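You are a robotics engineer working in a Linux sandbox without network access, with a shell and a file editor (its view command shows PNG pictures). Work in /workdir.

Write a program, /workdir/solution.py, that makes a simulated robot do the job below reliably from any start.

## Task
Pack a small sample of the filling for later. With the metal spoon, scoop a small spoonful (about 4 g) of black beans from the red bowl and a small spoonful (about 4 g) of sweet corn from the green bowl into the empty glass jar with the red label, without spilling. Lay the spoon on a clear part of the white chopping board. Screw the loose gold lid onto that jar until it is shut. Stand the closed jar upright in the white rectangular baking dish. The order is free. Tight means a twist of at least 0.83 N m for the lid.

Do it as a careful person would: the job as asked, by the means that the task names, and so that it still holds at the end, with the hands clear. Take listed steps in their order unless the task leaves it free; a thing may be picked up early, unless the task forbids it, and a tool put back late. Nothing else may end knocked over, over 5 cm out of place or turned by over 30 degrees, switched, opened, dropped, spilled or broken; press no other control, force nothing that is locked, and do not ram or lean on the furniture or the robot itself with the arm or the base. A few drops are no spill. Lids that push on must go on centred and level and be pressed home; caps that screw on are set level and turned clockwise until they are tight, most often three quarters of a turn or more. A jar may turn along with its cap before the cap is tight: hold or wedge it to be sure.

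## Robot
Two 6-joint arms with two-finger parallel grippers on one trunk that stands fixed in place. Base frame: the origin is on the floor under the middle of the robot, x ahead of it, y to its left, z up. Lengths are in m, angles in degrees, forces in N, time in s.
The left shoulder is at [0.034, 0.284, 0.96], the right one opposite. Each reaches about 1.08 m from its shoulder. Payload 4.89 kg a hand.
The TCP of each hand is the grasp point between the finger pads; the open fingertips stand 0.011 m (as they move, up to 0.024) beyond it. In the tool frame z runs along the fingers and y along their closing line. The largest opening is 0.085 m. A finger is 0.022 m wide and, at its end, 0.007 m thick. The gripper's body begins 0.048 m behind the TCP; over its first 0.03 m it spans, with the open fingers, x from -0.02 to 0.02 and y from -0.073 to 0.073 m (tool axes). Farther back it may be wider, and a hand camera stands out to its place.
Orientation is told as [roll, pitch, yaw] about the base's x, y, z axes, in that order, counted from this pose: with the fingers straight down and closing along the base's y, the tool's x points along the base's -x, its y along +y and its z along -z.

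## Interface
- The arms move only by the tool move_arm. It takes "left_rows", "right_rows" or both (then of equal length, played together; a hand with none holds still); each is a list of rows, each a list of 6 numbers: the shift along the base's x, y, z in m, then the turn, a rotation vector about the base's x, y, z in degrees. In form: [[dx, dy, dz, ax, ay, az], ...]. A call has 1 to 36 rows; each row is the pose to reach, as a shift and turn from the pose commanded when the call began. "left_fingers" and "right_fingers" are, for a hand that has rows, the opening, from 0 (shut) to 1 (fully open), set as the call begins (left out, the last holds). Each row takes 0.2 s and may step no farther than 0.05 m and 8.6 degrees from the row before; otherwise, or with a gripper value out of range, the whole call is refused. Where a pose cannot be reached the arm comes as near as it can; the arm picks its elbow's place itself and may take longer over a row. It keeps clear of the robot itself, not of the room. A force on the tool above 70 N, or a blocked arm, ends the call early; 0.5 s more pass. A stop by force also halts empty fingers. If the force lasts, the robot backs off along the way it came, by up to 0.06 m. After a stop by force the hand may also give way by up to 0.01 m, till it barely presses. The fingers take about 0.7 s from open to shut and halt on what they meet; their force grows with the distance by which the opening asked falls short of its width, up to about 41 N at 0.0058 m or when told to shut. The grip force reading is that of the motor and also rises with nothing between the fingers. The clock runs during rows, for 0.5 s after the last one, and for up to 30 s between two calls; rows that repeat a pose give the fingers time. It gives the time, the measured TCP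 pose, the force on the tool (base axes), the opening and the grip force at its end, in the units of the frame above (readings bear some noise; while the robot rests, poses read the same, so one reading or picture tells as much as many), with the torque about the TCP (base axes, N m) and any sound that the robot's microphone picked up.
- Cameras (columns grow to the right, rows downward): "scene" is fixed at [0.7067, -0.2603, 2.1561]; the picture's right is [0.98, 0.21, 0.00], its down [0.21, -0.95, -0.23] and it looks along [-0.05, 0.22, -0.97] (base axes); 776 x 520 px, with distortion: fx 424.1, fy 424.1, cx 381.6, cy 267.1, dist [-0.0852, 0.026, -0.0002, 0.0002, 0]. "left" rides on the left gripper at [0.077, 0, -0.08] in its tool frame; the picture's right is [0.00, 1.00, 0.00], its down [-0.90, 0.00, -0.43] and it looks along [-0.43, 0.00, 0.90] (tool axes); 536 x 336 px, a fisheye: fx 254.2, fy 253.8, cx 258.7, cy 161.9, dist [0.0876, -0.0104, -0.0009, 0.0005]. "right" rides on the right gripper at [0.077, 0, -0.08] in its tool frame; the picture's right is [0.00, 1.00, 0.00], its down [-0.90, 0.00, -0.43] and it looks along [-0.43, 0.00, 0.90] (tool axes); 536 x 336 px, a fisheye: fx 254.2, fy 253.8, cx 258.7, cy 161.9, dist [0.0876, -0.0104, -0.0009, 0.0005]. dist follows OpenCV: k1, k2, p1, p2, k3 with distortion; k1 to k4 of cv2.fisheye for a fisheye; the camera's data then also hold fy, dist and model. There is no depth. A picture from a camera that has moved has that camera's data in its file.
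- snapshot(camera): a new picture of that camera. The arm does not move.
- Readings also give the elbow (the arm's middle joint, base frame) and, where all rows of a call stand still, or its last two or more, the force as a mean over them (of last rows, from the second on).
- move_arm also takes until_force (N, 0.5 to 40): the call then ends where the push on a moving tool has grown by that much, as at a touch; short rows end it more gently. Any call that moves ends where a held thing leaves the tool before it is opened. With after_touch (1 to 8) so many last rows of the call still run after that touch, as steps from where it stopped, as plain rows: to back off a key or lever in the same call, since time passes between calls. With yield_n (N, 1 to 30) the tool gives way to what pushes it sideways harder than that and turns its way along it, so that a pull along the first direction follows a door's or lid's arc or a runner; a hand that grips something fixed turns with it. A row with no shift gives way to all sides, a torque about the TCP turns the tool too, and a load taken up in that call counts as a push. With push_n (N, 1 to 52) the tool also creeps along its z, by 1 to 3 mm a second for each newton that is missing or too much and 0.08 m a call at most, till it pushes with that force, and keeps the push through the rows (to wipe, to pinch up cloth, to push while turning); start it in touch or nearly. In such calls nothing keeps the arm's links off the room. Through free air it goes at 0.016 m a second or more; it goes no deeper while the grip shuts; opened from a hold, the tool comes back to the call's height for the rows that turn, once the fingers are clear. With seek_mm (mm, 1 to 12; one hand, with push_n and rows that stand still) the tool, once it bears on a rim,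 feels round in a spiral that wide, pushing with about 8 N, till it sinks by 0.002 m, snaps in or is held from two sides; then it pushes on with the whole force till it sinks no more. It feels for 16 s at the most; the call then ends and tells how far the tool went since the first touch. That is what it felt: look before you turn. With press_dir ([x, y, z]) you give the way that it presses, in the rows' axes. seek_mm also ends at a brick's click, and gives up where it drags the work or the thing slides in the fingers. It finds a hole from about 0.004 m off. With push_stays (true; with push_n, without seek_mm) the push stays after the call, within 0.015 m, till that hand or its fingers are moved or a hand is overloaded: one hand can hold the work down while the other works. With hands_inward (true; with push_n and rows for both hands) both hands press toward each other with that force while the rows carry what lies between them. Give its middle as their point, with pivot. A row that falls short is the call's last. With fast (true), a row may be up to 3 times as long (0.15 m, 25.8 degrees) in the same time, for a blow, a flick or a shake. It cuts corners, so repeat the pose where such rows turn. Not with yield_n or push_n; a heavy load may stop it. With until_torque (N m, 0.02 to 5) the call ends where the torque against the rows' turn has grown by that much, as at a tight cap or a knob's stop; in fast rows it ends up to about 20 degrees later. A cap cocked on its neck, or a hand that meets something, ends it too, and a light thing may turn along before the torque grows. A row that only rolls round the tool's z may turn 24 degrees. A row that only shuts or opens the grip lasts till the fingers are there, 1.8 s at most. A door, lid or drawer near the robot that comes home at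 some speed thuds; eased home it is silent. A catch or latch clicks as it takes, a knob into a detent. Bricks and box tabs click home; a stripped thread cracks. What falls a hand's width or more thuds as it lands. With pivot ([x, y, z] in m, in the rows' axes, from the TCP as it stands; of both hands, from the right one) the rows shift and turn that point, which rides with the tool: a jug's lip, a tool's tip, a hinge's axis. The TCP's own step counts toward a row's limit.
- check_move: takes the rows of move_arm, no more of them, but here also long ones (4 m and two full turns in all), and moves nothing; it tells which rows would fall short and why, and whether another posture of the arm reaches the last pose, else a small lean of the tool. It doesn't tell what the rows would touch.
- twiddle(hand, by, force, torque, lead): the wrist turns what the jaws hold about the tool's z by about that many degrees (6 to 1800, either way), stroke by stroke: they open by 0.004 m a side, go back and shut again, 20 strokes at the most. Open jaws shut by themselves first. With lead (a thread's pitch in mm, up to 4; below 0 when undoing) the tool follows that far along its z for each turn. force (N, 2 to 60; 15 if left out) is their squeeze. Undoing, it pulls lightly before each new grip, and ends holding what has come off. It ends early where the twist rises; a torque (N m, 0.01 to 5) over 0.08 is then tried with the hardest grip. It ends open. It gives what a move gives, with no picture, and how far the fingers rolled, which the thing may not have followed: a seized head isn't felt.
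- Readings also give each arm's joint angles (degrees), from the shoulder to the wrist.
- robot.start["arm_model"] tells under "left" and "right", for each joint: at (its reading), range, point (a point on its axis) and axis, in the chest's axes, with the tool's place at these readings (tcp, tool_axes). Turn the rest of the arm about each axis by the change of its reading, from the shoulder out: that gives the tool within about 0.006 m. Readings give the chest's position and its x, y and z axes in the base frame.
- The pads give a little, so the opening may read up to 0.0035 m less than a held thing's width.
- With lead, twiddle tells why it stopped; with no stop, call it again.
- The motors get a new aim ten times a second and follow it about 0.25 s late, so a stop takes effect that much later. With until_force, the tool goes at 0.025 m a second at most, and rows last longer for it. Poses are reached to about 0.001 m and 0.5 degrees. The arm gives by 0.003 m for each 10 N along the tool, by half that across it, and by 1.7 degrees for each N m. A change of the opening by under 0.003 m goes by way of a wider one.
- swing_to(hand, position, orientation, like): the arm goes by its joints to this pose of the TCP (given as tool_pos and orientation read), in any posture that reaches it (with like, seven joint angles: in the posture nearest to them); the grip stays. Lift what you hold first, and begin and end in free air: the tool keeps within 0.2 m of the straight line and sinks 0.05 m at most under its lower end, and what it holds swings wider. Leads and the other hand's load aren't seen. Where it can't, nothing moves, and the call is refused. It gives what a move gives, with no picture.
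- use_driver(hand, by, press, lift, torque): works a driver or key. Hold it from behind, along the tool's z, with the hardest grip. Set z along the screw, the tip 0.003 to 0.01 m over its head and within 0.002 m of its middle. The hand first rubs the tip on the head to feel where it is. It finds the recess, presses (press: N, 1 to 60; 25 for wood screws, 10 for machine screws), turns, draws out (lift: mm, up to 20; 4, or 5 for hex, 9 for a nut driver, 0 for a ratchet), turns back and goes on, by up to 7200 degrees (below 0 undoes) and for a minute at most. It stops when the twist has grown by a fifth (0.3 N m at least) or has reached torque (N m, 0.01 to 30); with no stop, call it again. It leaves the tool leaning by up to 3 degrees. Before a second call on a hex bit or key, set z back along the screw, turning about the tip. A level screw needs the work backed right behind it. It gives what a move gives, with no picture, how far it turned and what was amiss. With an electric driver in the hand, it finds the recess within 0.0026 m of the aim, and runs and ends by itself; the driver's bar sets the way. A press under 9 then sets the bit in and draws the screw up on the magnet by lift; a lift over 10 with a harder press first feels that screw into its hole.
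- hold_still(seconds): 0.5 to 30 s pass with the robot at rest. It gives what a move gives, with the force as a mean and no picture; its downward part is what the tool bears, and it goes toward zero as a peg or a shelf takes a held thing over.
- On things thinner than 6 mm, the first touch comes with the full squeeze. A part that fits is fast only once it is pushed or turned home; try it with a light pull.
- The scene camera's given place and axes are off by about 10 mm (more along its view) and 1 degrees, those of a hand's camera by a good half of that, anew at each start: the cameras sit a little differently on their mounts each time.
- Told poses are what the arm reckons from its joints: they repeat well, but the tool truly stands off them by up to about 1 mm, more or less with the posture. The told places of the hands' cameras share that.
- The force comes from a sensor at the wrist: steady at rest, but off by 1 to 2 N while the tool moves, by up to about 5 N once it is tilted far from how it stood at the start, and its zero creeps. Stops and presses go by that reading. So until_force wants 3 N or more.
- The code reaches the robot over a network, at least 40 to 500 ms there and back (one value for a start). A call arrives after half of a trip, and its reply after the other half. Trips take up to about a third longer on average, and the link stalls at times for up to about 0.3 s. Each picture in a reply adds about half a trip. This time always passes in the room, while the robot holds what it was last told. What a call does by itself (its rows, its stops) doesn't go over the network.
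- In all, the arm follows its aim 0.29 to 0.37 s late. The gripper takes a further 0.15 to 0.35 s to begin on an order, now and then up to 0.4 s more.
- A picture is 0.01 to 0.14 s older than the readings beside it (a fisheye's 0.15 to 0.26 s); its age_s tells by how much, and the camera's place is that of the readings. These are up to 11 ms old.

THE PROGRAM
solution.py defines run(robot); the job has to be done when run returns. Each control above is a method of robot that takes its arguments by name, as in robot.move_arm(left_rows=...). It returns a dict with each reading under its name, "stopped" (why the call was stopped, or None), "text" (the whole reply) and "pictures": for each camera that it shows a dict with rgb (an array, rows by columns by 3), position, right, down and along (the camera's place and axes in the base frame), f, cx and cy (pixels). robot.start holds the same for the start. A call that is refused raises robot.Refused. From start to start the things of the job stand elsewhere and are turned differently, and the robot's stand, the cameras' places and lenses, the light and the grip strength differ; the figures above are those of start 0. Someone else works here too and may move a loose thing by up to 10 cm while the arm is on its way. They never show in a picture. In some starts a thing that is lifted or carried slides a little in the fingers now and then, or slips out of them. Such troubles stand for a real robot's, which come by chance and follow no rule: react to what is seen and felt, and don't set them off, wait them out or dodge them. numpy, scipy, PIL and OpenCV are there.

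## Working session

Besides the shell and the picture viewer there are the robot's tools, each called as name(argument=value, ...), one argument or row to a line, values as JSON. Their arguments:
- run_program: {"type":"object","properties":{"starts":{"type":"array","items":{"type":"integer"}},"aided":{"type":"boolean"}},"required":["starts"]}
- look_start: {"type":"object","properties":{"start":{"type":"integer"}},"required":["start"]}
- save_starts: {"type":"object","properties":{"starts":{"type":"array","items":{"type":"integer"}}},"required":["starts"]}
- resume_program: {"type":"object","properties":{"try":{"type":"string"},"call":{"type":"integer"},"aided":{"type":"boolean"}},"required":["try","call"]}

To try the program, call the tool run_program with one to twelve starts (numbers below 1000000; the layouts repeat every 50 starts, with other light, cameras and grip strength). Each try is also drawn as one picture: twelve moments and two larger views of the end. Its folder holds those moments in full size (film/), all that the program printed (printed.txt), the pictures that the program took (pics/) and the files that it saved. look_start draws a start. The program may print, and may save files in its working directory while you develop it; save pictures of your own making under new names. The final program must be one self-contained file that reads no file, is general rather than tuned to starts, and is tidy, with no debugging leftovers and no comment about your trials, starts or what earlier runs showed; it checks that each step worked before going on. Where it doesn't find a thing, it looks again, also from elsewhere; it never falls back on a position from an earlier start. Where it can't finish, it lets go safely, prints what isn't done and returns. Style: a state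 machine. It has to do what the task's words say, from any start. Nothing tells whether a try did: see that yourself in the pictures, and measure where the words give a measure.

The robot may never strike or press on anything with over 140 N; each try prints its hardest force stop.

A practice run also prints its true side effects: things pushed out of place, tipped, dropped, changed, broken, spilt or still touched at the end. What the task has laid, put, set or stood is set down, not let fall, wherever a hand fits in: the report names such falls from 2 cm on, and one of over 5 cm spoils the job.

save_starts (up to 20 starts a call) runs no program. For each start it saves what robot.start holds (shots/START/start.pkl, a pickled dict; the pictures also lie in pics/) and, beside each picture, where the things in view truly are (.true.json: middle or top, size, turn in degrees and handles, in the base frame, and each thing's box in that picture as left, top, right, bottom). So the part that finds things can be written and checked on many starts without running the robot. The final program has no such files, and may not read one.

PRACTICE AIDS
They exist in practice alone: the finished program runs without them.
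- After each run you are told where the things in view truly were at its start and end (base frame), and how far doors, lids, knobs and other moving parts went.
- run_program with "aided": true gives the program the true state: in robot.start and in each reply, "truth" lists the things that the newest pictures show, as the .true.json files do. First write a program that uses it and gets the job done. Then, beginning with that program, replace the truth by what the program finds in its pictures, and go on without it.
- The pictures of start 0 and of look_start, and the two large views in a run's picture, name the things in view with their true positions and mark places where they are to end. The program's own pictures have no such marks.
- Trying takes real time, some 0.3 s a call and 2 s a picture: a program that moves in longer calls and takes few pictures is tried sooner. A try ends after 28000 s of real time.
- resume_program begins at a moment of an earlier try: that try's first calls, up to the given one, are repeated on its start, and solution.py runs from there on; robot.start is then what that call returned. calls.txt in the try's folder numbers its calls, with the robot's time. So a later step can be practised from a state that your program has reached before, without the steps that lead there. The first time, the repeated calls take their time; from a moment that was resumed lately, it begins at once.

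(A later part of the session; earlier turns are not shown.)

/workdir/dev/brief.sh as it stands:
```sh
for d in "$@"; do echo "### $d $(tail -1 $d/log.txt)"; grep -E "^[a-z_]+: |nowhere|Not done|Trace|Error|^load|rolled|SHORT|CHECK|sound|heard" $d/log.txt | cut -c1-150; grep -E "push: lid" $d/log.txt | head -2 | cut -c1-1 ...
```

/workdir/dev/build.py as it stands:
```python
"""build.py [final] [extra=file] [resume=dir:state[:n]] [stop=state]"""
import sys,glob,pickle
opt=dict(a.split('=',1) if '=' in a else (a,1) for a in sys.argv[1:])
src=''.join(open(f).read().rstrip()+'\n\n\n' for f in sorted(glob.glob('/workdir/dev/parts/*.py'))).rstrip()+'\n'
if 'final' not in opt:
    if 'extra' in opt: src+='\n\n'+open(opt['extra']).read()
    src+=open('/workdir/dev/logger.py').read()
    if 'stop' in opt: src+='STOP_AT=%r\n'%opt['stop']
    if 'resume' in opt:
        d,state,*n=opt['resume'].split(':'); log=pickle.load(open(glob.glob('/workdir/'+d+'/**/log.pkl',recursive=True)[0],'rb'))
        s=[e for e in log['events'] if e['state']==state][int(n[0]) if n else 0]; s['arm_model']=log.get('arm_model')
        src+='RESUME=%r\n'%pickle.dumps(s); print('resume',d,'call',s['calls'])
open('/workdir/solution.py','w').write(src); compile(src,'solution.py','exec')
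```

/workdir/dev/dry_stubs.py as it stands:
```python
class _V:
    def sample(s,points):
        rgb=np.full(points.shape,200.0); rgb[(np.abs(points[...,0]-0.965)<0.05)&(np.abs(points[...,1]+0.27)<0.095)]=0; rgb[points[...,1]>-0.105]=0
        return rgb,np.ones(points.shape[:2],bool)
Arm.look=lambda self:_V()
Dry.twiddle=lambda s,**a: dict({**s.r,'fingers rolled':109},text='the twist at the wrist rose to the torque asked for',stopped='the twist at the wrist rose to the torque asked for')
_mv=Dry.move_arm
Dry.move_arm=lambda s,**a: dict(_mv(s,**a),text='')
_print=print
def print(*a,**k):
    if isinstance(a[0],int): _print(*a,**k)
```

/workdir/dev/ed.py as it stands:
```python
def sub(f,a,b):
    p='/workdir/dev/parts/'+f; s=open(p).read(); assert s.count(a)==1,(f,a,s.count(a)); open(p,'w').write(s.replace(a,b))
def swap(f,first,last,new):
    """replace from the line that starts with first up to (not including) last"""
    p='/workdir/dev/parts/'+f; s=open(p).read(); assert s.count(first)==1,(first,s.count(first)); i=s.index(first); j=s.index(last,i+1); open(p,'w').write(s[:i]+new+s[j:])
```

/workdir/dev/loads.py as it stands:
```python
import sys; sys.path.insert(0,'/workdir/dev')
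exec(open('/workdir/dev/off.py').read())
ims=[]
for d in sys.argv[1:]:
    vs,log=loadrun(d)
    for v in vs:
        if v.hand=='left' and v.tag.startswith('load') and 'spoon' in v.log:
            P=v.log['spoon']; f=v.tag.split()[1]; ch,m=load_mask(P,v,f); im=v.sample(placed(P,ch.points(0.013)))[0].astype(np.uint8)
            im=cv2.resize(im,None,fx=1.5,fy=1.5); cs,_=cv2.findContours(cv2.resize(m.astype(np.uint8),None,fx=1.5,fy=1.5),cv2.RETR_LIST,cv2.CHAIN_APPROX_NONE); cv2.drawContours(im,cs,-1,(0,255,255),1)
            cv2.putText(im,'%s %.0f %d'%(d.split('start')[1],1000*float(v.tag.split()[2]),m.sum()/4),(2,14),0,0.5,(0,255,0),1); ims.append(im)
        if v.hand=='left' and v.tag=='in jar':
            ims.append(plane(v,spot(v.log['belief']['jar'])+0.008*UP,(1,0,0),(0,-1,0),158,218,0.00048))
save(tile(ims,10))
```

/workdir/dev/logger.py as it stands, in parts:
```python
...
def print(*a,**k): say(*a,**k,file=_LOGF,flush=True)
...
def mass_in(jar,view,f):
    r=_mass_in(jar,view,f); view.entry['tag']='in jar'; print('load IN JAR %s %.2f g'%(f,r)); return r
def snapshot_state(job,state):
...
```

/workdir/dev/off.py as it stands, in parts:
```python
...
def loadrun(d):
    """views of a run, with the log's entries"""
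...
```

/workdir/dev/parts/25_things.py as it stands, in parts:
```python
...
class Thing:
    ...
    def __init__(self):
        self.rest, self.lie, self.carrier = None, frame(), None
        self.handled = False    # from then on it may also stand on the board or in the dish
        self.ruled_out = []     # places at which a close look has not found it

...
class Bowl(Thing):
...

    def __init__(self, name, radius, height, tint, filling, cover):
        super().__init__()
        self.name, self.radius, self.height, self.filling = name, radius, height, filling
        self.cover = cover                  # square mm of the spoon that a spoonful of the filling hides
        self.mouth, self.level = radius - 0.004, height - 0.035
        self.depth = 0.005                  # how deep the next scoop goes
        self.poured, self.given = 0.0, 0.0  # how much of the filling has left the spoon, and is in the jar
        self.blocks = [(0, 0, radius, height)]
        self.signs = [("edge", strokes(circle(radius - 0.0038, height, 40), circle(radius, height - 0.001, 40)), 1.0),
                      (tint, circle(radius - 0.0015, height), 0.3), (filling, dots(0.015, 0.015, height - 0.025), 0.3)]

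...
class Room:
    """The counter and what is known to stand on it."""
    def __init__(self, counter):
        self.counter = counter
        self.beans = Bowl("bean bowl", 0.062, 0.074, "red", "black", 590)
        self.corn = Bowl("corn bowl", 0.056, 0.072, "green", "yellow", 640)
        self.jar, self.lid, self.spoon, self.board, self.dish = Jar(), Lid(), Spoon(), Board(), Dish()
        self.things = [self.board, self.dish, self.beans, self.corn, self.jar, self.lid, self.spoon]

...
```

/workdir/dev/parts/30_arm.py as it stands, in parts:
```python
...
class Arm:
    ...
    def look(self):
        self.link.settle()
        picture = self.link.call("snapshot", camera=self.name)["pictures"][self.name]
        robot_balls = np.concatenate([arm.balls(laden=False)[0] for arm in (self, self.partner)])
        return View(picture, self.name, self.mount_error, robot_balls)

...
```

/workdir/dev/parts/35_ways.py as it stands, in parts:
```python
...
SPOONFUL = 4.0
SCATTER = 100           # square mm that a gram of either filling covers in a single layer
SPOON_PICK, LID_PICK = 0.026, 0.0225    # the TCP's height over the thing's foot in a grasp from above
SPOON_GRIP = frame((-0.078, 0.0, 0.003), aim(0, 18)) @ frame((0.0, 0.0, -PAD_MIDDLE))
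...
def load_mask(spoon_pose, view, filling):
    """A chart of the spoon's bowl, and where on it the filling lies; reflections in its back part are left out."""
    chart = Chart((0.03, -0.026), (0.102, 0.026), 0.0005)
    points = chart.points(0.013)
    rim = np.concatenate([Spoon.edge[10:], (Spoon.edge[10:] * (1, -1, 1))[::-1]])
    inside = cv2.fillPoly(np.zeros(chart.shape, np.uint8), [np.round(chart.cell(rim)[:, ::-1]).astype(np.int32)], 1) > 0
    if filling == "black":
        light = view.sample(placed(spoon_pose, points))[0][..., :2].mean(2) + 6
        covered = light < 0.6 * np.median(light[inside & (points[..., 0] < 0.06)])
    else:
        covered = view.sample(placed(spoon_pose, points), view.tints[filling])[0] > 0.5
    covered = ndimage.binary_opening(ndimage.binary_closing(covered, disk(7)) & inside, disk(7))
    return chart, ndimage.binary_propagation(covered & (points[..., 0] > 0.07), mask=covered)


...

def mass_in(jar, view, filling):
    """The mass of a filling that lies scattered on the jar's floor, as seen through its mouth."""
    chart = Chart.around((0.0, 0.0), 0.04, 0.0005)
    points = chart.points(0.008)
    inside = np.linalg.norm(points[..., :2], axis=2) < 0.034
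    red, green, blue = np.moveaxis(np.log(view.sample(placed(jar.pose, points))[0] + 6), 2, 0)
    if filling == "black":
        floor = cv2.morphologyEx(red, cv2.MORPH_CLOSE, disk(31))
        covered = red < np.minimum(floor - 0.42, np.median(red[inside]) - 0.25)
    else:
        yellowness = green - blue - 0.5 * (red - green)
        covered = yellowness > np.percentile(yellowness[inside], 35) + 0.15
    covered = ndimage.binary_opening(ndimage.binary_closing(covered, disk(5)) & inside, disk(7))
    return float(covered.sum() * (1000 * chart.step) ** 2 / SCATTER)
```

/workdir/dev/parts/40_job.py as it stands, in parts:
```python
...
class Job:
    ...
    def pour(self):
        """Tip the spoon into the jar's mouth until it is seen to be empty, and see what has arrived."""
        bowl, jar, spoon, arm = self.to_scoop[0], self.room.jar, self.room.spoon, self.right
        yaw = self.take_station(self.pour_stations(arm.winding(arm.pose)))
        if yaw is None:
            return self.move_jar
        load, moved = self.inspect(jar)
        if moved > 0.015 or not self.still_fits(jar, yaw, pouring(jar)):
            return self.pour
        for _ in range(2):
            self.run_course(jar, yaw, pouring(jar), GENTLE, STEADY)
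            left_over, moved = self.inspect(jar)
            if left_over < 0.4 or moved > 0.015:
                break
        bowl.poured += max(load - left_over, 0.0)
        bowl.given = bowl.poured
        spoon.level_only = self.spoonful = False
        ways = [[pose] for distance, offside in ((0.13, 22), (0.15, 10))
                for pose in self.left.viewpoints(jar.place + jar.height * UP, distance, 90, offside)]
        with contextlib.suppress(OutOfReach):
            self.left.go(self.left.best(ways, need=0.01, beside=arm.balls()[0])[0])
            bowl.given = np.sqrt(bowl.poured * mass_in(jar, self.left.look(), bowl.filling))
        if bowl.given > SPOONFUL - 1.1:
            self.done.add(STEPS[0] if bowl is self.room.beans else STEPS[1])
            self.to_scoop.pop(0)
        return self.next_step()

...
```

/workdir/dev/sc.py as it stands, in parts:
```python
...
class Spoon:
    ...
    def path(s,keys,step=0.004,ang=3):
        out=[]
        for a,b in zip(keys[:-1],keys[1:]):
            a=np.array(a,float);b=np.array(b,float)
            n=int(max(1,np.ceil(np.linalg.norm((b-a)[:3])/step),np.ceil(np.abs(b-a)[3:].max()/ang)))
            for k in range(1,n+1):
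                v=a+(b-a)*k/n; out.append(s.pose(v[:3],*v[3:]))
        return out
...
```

```bash
cd /workdir; sh dev/brief.sh runs/034_* | grep -v -E "^load (bean|corn|jar)|CHECK every"; python3 dev/injar.py runs/034_*
```

```text
### runs/034_start150 end t=389
load IN JAR black 4.30 g
load IN JAR yellow 7.76 g
  rolled 77.0 3 gaps 0.0731 0.0741
  push: lid at 0.0082 [-0.3, -0.4, 1.5] [0.0, -0.02, -0.01] [-0.7  2.1]
  push: lid at 0.0087 [0.6, -1.0, 6.2] [0.05, 0.15, 0.06] [-0.4  1.9]
survey pick_spoon pass_spoon scoop pour scoop pour lay_spoon hold_jar pick_lid set_lid tighten grip_jar carry_jar 
### runs/034_start151 end t=509
load IN JAR black 4.30 g
load IN JAR yellow 2.19 g
load IN JAR yellow 5.65 g
  334 SHORT right miss [0. 0. 3.] at [0.8613, -0.3154, 0.9422] [-2.2, 54.7, -104.9] q [-16.7, 44.9, 0.0, 70.5, 109.0, 35.5, 83.7] ["right joints allow
  338 SHORT right miss [-0.  0. -3.] at [0.8523, -0.3549, 0.9679] [-2.1, 54.7, -104.8] q [-19.8, 42.6, 0.0, 69.4, 101.4, 36.0, 78.5] ["right joints al
  413 SHORT right miss [ 2.  4. -2.] at [0.6669, -0.017, 1.0791] [1.8, 0.3, -0.1] q [22.4, 31.3, 0.0, 59.1, 90.9, 88.2, 22.5] ["right joints allow a t
  rolled 80.0 3 gaps 0.0753 0.0753
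  push: lid at 0.0079 [-2.1, -6.5, 7.1] [-0.31, -0.07, 0.02] [1.2 3.5]
  push: lid at 0.0084 [-3.8, -8.2, 6.2] [-0.44, -0.06, 0.06] [1.2 2.9]
survey pick_spoon pass_spoon scoop scoop pour scoop pour scoop pour lay_spoon hold_jar pick_lid set_lid tighten grip_jar carry_jar 
### runs/034_start152 end t=404
load IN JAR black 4.79 g
load IN JAR yellow 3.87 g
  314 SHORT right miss [-2. -0. -3.] at [0.6294, 0.0812, 1.0791] [-0.7, 0.0, -0.1] q [31.4, 37.2, 0.0, 49.4, 86.3, 90.6, 31.5] ["right joints allow a 
  rolled 76.0 3 gaps 0.0731 0.0739
  push: lid at 0.0077 [6.3, 3.4, 7.4] [0.22, -0.75, -0.02] [-2.9 -1.2]
  push: lid at 0.0082 [5.8, 1.4, 5.9] [-0.2, -0.24, 0.04] [-3.5 -1.3]
survey pick_spoon pass_spoon scoop pour scoop pour lay_spoon hold_jar pick_lid set_lid tighten grip_jar carry_jar 
### runs/034_start154 end t=421
load IN JAR black 5.86 g
load IN JAR yellow 3.96 g
  323 SHORT right miss [-3. -2. -4.] at [0.5712, 0.0754, 1.0781] [-1.2, 0.1, -0.3] q [33.6, 29.7, 0.0, 61.4, 90.4, 90.9, 33.9] ["right joints allow a 
  rolled 75.0 3 gaps 0.0731 0.0742
  push: lid at 0.0080 [10.6, 8.2, 9.0] [0.27, -0.19, -0.03] [-3.5 -2.8]
  push: lid at 0.0088 [9.6, 6.6, 6.4] [0.04, -0.21, 0.04] [-2.6 -3. ]
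survey pick_spoon pass_spoon scoop pour scoop pour lay_spoon hold_jar pick_lid set_lid tighten grip_jar carry_jar 
### runs/034_start155 end t=437
load IN JAR black 2.48 g
load IN JAR black 3.61 g
load IN JAR yellow 3.83 g
  347 SHORT right miss [-0.  4. -3.] at [0.7023, 0.0461, 1.0781] [1.1, 0.2, -0.2] q [25.9, 43.4, 0.0, 39.3, 82.9, 88.9, 26.1] ["right joints allow a t
  rolled 80.0 3 gaps 0.0733 0.0739
  push: lid at 0.0079 [-3.6, -4.2, 8.6] [0.0, -0.05, 0.0] [1.2 1.2]
  push: lid at 0.0086 [-0.6, -4.5, 5.9] [-0.19, 0.12, 0.06] [1.7 0.5]
survey pick_spoon pass_spoon scoop pour scoop pour scoop pour lay_spoon hold_jar pick_lid set_lid tighten grip_jar carry_jar 
### runs/034_start157 end t=531
scoop: the spoon has left the right hand
load IN JAR black 3.93 g
load IN JAR yellow 6.21 g
  rolled 76.0 3 gaps 0.074 0.074
  push: lid at 0.0079 [1.2, 0.6, 1.9] [0.01, 0.01, 0.03] [ 2.2 -0.5]
  push: lid at 0.0086 [-0.7, -0.3, 7.5] [0.01, 0.04, 0.08] [ 2.6 -0.8]
survey pick_spoon pass_spoon scoop recover pick_spoon pass_spoon scoop pour scoop scoop pour lay_spoon hold_jar pick_lid set_lid tighten grip_jar carry_jar 
```

View /tmp/a.png

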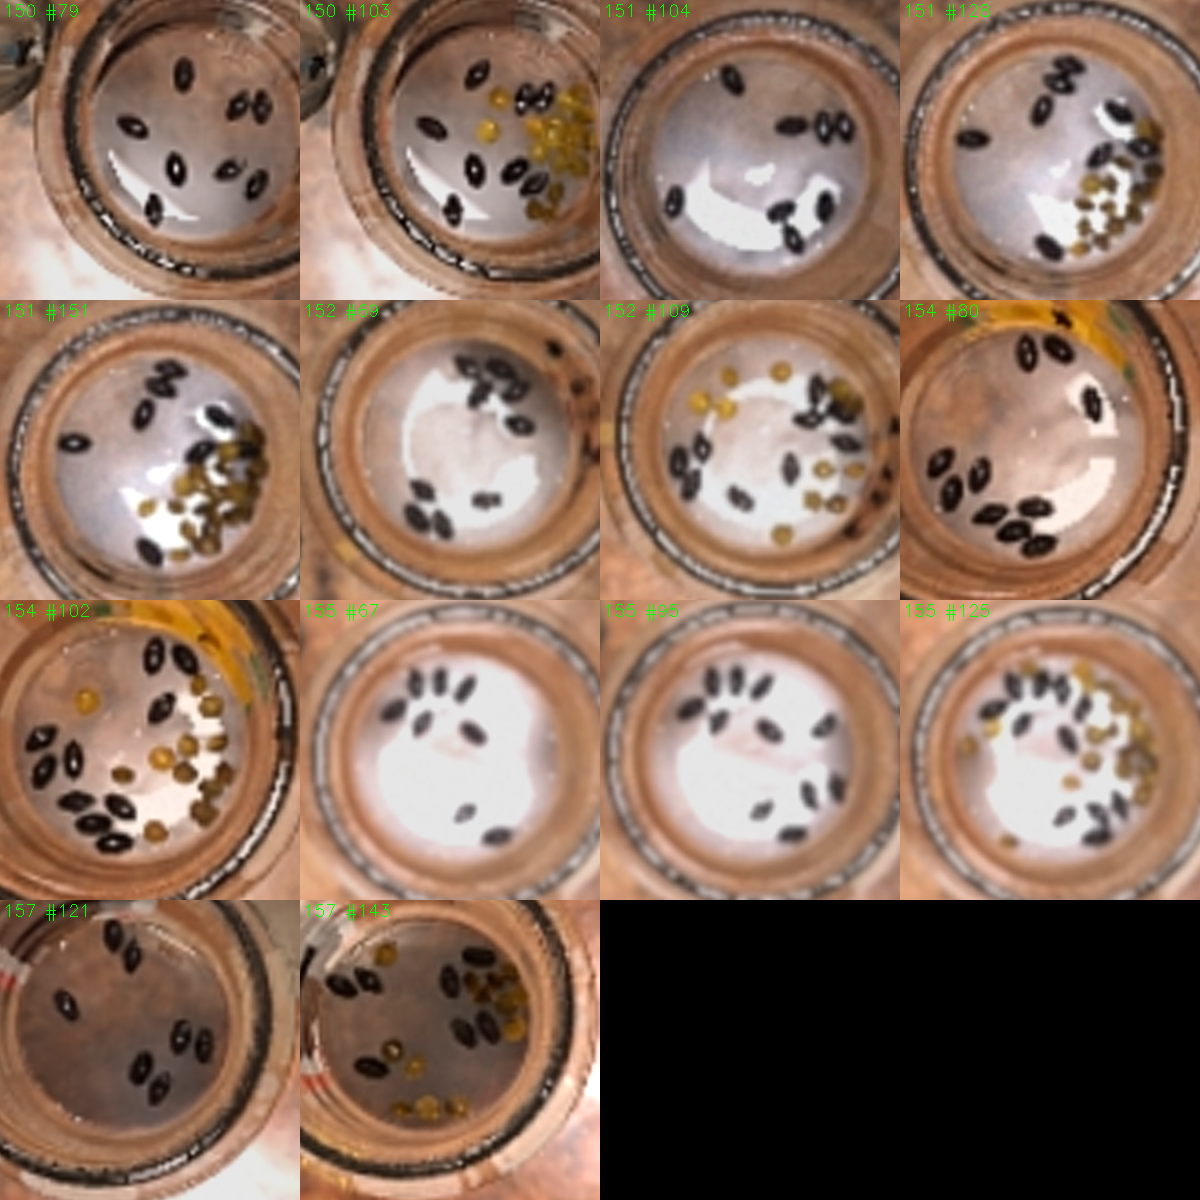

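```bash
cd /workdir; for d in runs/034*; do echo $d; grep -E "^load|^== (scoop|pour|rec)" $d/log.txt | sed -E 's/load (bean bowl|corn bowl|jar|IN JAR) (black|yellow)( depth)?/\1/; s/ t=.*//' | tr '\n' '|' | sed 's/==/\n  /g'; echo; done; grep -n -A12 "== recover" runs/034_start157/log.txt | cut -c1-170; python3 dev/loads.py runs/034_start151 runs/034_start155 runs/034_start157 runs/034_start150
```

```text
runs/034_start150

   scoop|bean bowl 0.0050 -> 0.10 g (51)|bean bowl 0.0050 -> 6.00 g (773)|bean bowl 0.0036 -> 1.63 g (324)|bean bowl 0.0053 -> 4.14 g (603)|
   pour|jar 0.0053 -> 3.67 g (556)|jar 0.0053 -> 0.11 g (53)|IN JAR 4.30 g|
   scoop|corn bowl 0.0050 -> 0.00 g (0)|corn bowl 0.0050 -> 4.09 g (649)|
   pour|jar 0.0050 -> 3.69 g (606)|jar 0.0050 -> 0.00 g (0)|IN JAR 7.76 g|
runs/034_start151

   scoop|bean bowl 0.0050 -> 0.01 g (13)|bean bowl 0.0050 -> 5.24 g (706)|bean bowl 0.0041 -> 2.94 g (480)|bean bowl 0.0049 -> 2.70 g (453)|bean bowl 0.0058 -> 2.03 g (375)|
   scoop|bean bowl 0.0072 -> 2.66 g (449)|bean bowl 0.0072 -> 6.91 g (849)|bean bowl 0.0051 -> 2.45 g (425)|bean bowl 0.0062 -> 4.12 g (601)|
   pour|jar 0.0062 -> 3.51 g (540)|jar 0.0062 -> 0.12 g (58)|IN JAR 4.30 g|
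   scoop|corn bowl 0.0050 -> 0.00 g (0)|corn bowl 0.0050 -> 3.98 g (638)|
   pour|jar 0.0050 -> 3.31 g (564)|jar 0.0050 -> 0.00 g (0)|IN JAR 2.19 g|
   scoop|corn bowl 0.0050 -> 0.00 g (0)|corn bowl 0.0050 -> 2.03 g (407)|
   pour|jar 0.0050 -> 1.69 g (360)|jar 0.0050 -> 0.00 g (0)|IN JAR 5.65 g|
runs/034_start152

   scoop|bean bowl 0.0050 -> 0.00 g (0)|bean bowl 0.0050 -> 3.90 g (580)|
   pour|jar 0.0050 -> 3.16 g (504)|jar 0.0050 -> 0.00 g (0)|IN JAR 4.79 g|
   scoop|corn bowl 0.0050 -> 0.00 g (0)|corn bowl 0.0050 -> 2.42 g (457)|corn bowl 0.0061 -> 5.97 g (836)|corn bowl 0.0047 -> 2.30 g (442)|corn bowl 0.0059 -> 3.20 g (551)|
   pour|jar 0.0059 -> 2.69 g (491)|jar 0.0059 -> 0.00 g (0)|IN JAR 3.87 g|
runs/034_start154

   scoop|bean bowl 0.0050 -> 0.01 g (12)|bean bowl 0.0050 -> 5.12 g (695)|bean bowl 0.0042 -> 2.58 g (440)|bean bowl 0.0052 -> 4.16 g (605)|
   pour|jar 0.0052 -> 3.81 g (571)|jar 0.0052 -> 0.00 g (0)|IN JAR 5.86 g|
   scoop|corn bowl 0.0050 -> 0.00 g (0)|corn bowl 0.0050 -> 4.10 g (650)|
   pour|jar 0.0050 -> 3.73 g (611)|jar 0.0050 -> 0.00 g (0)|IN JAR 3.96 g|
runs/034_start155

   scoop|bean bowl 0.0050 -> 0.00 g (0)|bean bowl 0.0050 -> 3.59 g (549)|
   pour|jar 0.0050 -> 2.43 g (422)|jar 0.0050 -> 0.00 g (0)|IN JAR 2.48 g|
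   scoop|bean bowl 0.0050 -> 0.01 g (8)|bean bowl 0.0050 -> 0.15 g (67)|bean bowl 0.0060 -> 0.82 g (204)|
   pour|jar 0.0060 -> 0.33 g (112)|jar 0.0060 -> 0.00 g (0)|IN JAR 3.61 g|
   scoop|corn bowl 0.0050 -> 0.00 g (0)|corn bowl 0.0050 -> 4.99 g (741)|corn bowl 0.0043 -> 4.18 g (659)|
   pour|jar 0.0043 -> 3.62 g (598)|jar 0.0043 -> 0.00 g (0)|IN JAR 3.83 g|
runs/034_start157

   scoop|
   recover|
   scoop|bean bowl 0.0050 -> 0.11 g (55)|bean bowl 0.0050 -> 5.61 g (739)|bean bowl 0.0039 -> 10.13 g (1096)|bean bowl 0.0011 -> 5.87 g (761)|bean bowl -0.0002 -> 2.58 g (440)|bean bowl 0.0008 -> 3.60 g (549)|
   pour|jar 0.0008 -> 3.08 g (495)|jar 0.0008 -> 2.00 g (371)|jar 0.0008 -> 0.14 g (64)|IN JAR 3.93 g|
   scoop|corn bowl 0.0050 -> 0.00 g (0)|corn bowl 0.0050 -> 2.99 g (527)|
   scoop|
   pour|jar 0.0057 -> 3.02 g (530)|jar 0.0057 -> 0.00 g (0)|IN JAR 6.21 g|
17:== recover t=98 call=33
18-  106 locate spoon True views [13] best 1.21 rest 1.21 1.11 1.11 [0.6285 0.3434] 102  lie [0]
19-== pick_spoon t=106 call=37
20-  112 locate spoon True views [14] best 1.25 rest 1.25 1.25 1.07 [0.6298 0.3432] 103  lie [0]
21-== pass_spoon t=122 call=43
22-  127 refit roll -0 0.86 views [15, 16] shift [ 0.   0.  -0.5] turn [-0.  -0.3  0. ] 
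23-== scoop t=138 call=51
24-  148 refit roll 2 0.86 views [17, 18] shift [ 0.5  0.7 -1.5] turn [ 1.5 -1.7 -0.1] 
25-  148 locate bean bowl True views [17, 18] best 1.16 rest 1.16 1.16 0.23 [0.667  0.1085] 0  lie [0]
26-load bean bowl black depth 0.0050 -> 0.11 g (55)
27-  CHECK every row is in reach ['stopped', 'text', 'every row is in reach', 'pictures']
28-  159 refit roll -0 0.91 views [19, 20] shift [ 1.5 -0.2 -0. ] turn [-1.5  0.   0. ] 
29-  159 locate bean bowl True views [19, 20] best 1.20 rest 1.20 1.20 0.23 [0.6667 0.108 ] 0  lie [0]
```

View /tmp/a.png

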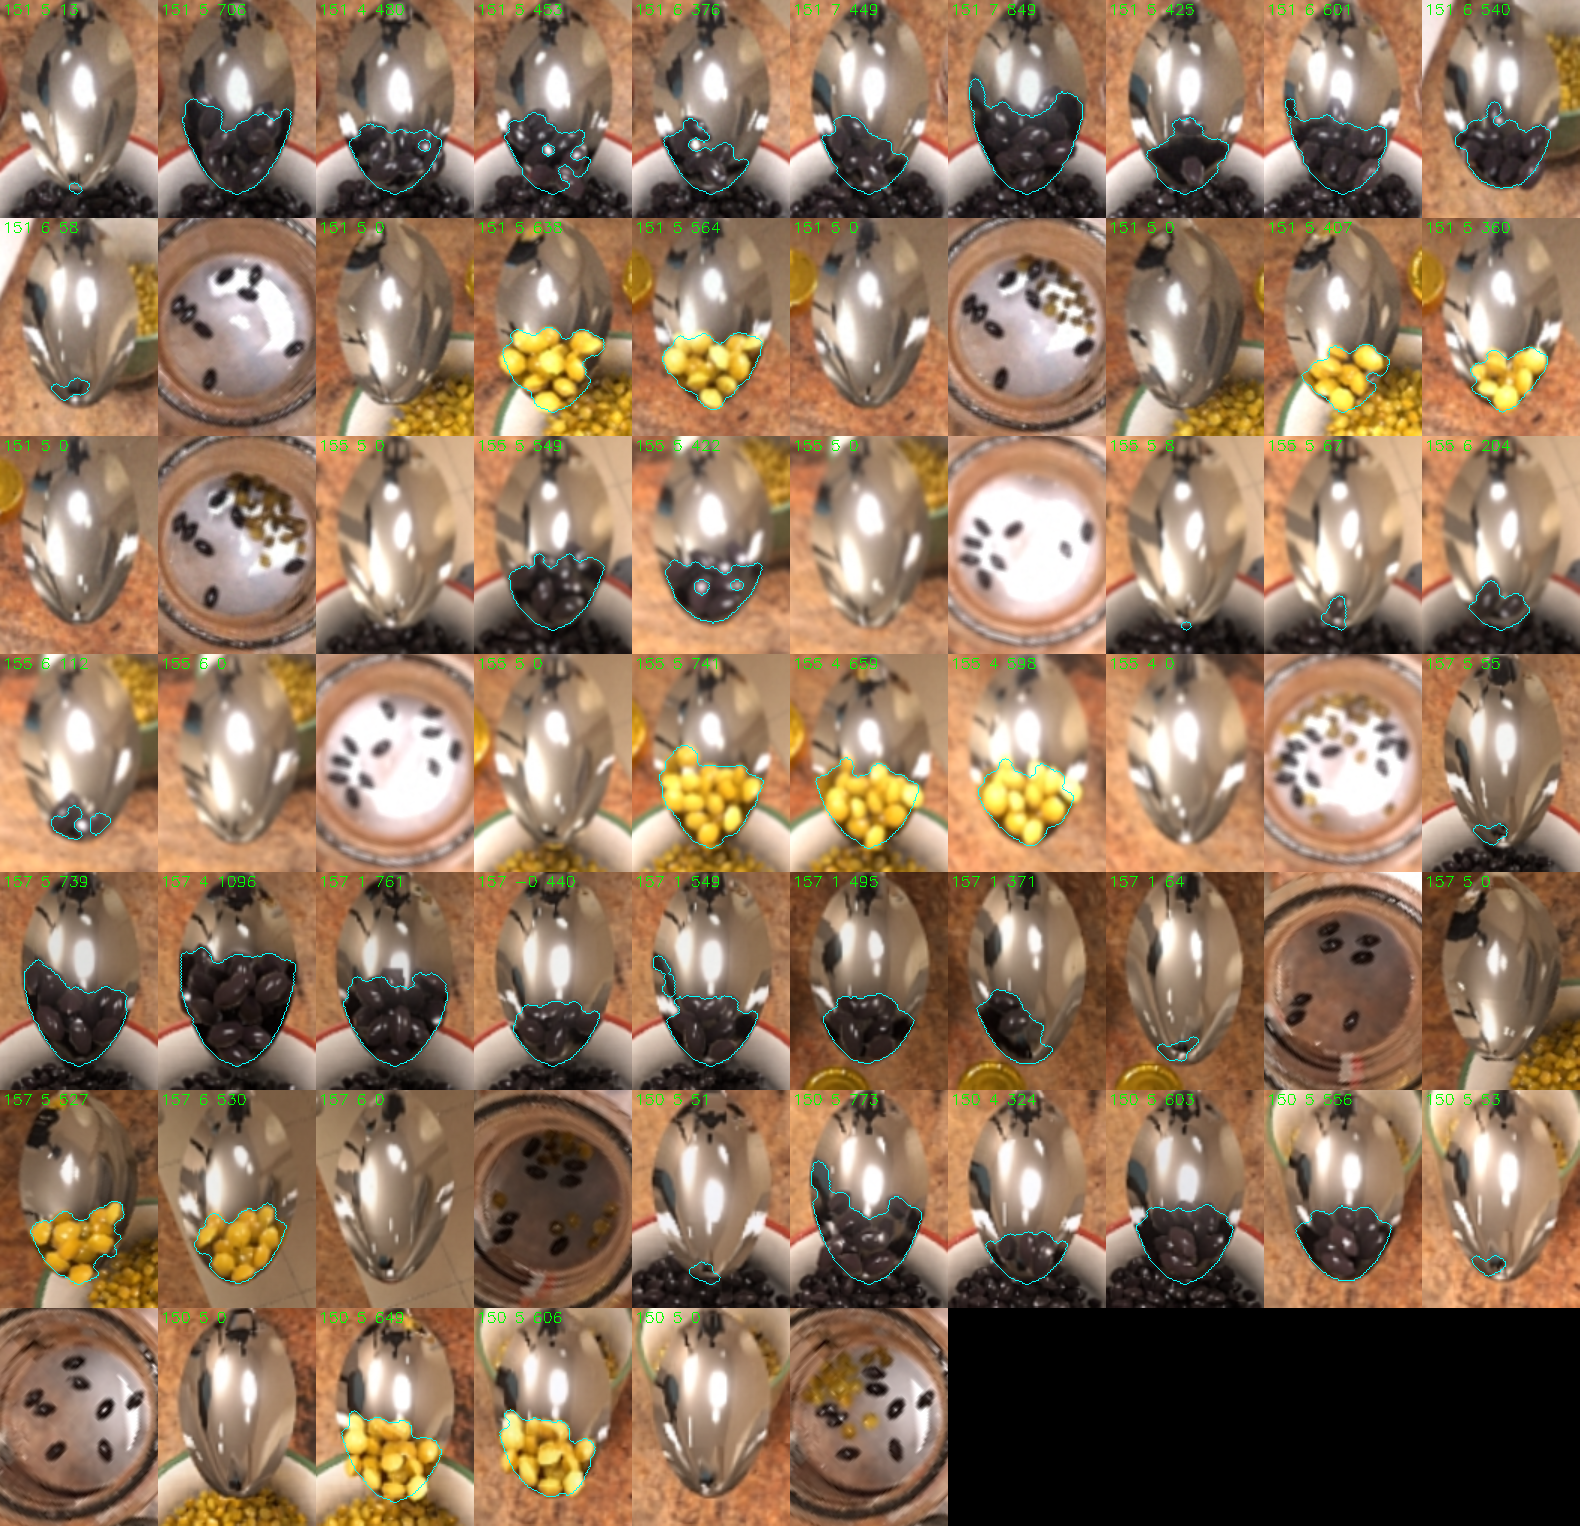

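```bash
cd /workdir; cat > /tmp/e2.py <<'E'
exec(open('/workdir/dev/ed.py').read())
sub('25_things.py','''    def __init__(self, name, radius, height, tint, filling, cover):
''','''    def __init__(self, name, radius, height, tint, filling, piece, cover):
''')
sub('25_things.py','''        self.cover = cover                  # square''','''        self.piece = piece                  # the mass of one piece of the filling
        self.cover = cover                  # square''')
sub('25_things.py','"red", "black", 590)','"red", "black", 0.5, 590)')
sub('25_things.py','"green", "yellow", 640)','"green", "yellow", 0.27, 640)')
sub('35_ways.py','''def mass_in(jar, view, filling):
    """The mass of a filling that lies''','''def mass_in(jar, view, bowl):
    """The mass of this bowl's filling that lies''')
sub('35_ways.py','''    if filling == "black":
        floor =''','''    if bowl.filling == "black":
        floor =''')
sub('35_ways.py','''    return float(covered.sum() * (1000 * chart.step) ** 2 / SCATTER)
''','''    patches = np.bincount(ndimage.label(covered)[0].ravel())[1:] * (1000 * chart.step) ** 2
    return float(np.maximum(patches / SCATTER, bowl.piece).sum())
''')
sub('35_ways.py','''SCATTER = 100           # square mm that a gram of either filling covers in a single layer
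''','''SCATTER = 110           # square mm that a gram of either filling covers in a single layer
PACKING = 1.15          # how much tighter a heap lies on the spoon once it has been carried
''')
sub('40_job.py','bowl.poured += max(load - left_over, 0.0)','bowl.poured += PACKING * max(load - left_over, 0.0)')
sub('40_job.py','mass_in(jar, self.left.look(), bowl.filling)','mass_in(jar, self.left.look(), bowl)')
E
python3 /tmp/e2.py; sed -i "s/print('load IN JAR %s %.2f g'%(f,r))/print('load IN JAR %s %.2f g'%(f.filling,r))/" dev/logger.py; grep -n "mass_in" dev/dry*.py dev/fuzz.py | cut -c1-200; cat dev/off.py | head -40; cat > /tmp/t90.py <<'E'
import sys; sys.path.insert(0,'/workdir/dev')
exec(open('/workdir/dev/off.py').read())
import glob,re
for d in sorted(glob.glob('runs/034*')+glob.glob('runs/029*')+glob.glob('runs/025*')):
    L=[l.split() for l in open(d+'/log.txt') if 'IN JAR' in l]
    if not L: continue
    vs,log=loadrun(d); room=Room(0.91); out=[]
    for v,l in zip([v for v in vs if v.tag=='in jar'],L):
        room.jar.rest=v.log['belief']['jar']; b=room.beans if l[3]=='black' else room.corn
        out.append('%s %s->%.2f'%(l[3],l[4],mass_in(room.jar,v,b)))
    print(d,out)
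E
python3 /tmp/t90.py
```

```text
dev/dry.py:44:def mass_in(*a): SEENJ.append(1); return 4.0
"""offline helpers"""
import glob, json, os, sys, time, pickle
from PIL import Image
for _f in sorted(glob.glob('/workdir/dev/parts/*.py')): exec(compile(open(_f).read(),_f,'exec'))
np.set_printoptions(suppress=True,precision=4,linewidth=200)
def loadpic(f):
    d=json.load(open(f[:-4]+'.json')); d['rgb']=np.array(Image.open(f).convert('RGB')); return d
def loadrun(d):
    """views of a run, with the log's entries"""
    log=pickle.load(open(glob.glob(d+'/**/log.pkl',recursive=True)[0],'rb')); out=[]
    fs=[f for f in sorted(glob.glob(d+'/pics/*.png')) if 'scene' not in f]
    for e in log['views']:
        for f in fs:
            if e['hand'] in os.path.basename(f) and np.allclose(json.load(open(f[:-4]+'.json'))['position'],e['origin'],atol=1e-6) and np.array(Image.open(f).convert('RGB')).sum()==e['sum']:
                v=View(loadpic(f),e['hand'],e['err'],e['balls']); v.file=f; v.log=e; v.tag=e['tag']; out.append(v); fs.remove(f); break
        else: print('no picture for',e['tag'])
    return out,log
def plane(v,o,ex,ey,w,h,res):
    a,b=np.meshgrid((np.arange(w)-w/2)*res,(np.arange(h)-h/2)*res)
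    return v.sample(np.array(o)+a[...,None]*np.array(ex)+b[...,None]*np.array(ey))[0].astype(np.uint8)
from cam0 import grid
def save(im,f='/tmp/a.png'): Image.fromarray(np.clip(im,0,255).astype(np.uint8)).save(f)
def tile(ims,cols):
    h=max(i.shape[0] for i in ims);w=max(i.shape[1] for i in ims)
    out=np.zeros((h*((len(ims)+cols-1)//cols),w*cols,3),np.uint8)
    for k,i in enumerate(ims):
        if i.ndim==2: i=np.dstack([i]*3)
        out[(k//cols)*h:(k//cols)*h+i.shape[0],(k%cols)*w:(k%cols)*w+i.shape[1]]=np.clip(i,0,255)
    return out
NAMES={'bean bowl':'beans','corn bowl':'corn','sauce jar':'jar','lid':'lid','spoon':'spoon','chopping board':'board','dish':'dish'}
def true_things(s):
    T={}
    for f in glob.glob(f'/workdir/shots/{s%50}/pics/*.true.json'):
        for t in json.load(open(f))['things']: T[NAMES[t['name']]]=frame(at_height(t.get('centre') or t['top'],0.91),attitude(t['yaw']))
    if 'lid' not in T: T['lid']=frame(spot(T['board'])+[-0.36,-0.03,0],attitude(-90))
    return T
class FakeRobot:
    """kinematic stand-in"""
    class Refused(Exception): pass
    def __init__(s,k):
runs/025_start110 ['black 4.82->4.64', 'yellow 5.46->5.26']
runs/025_start58 ['black 2.02->2.50', 'black 2.17->3.00', 'black 2.88->3.50']
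runs/025_start69 ['black 3.68->4.50', 'yellow 3.32->3.85']
runs/029_start117 ['black 3.46->4.01', 'yellow 7.73->7.69']
runs/029_start58 ['black 2.62->2.78', 'black 4.00->4.28', 'yellow 6.31->6.22']
runs/029_start64 ['black 4.47->5.25', 'yellow 5.70->5.49']
runs/034_start150 ['black 4.30->4.13', 'yellow 7.76->7.05']
runs/034_start151 ['black 4.30->4.19', 'yellow 2.19->2.30', 'yellow 5.65->5.49']
runs/034_start152 ['black 4.79->4.82', 'yellow 3.87->3.91']
runs/034_start154 ['black 5.86->5.46', 'yellow 3.96->3.83']
runs/034_start155 ['black 2.48->4.00', 'black 3.61->5.50', 'yellow 3.83->4.05']
runs/034_start157 ['black 3.93->3.60', 'yellow 6.21->5.64']
```

```bash
cd /workdir; python3 dev/build.py; timeout 200 python3 dev/dry.py 3 | cut -c1-200
```

```text
3 survey 118 | pick_spoo 57 | pass_spoo 80 | scoop 75 | pour 62 | scoop 46 | pour 82 | lay_spoon 85 | hold_jar 33 | pick_lid 25 | set_lid 79 | tighten 48 | grip_jar 66 | carry_jar 155 injar 2
```

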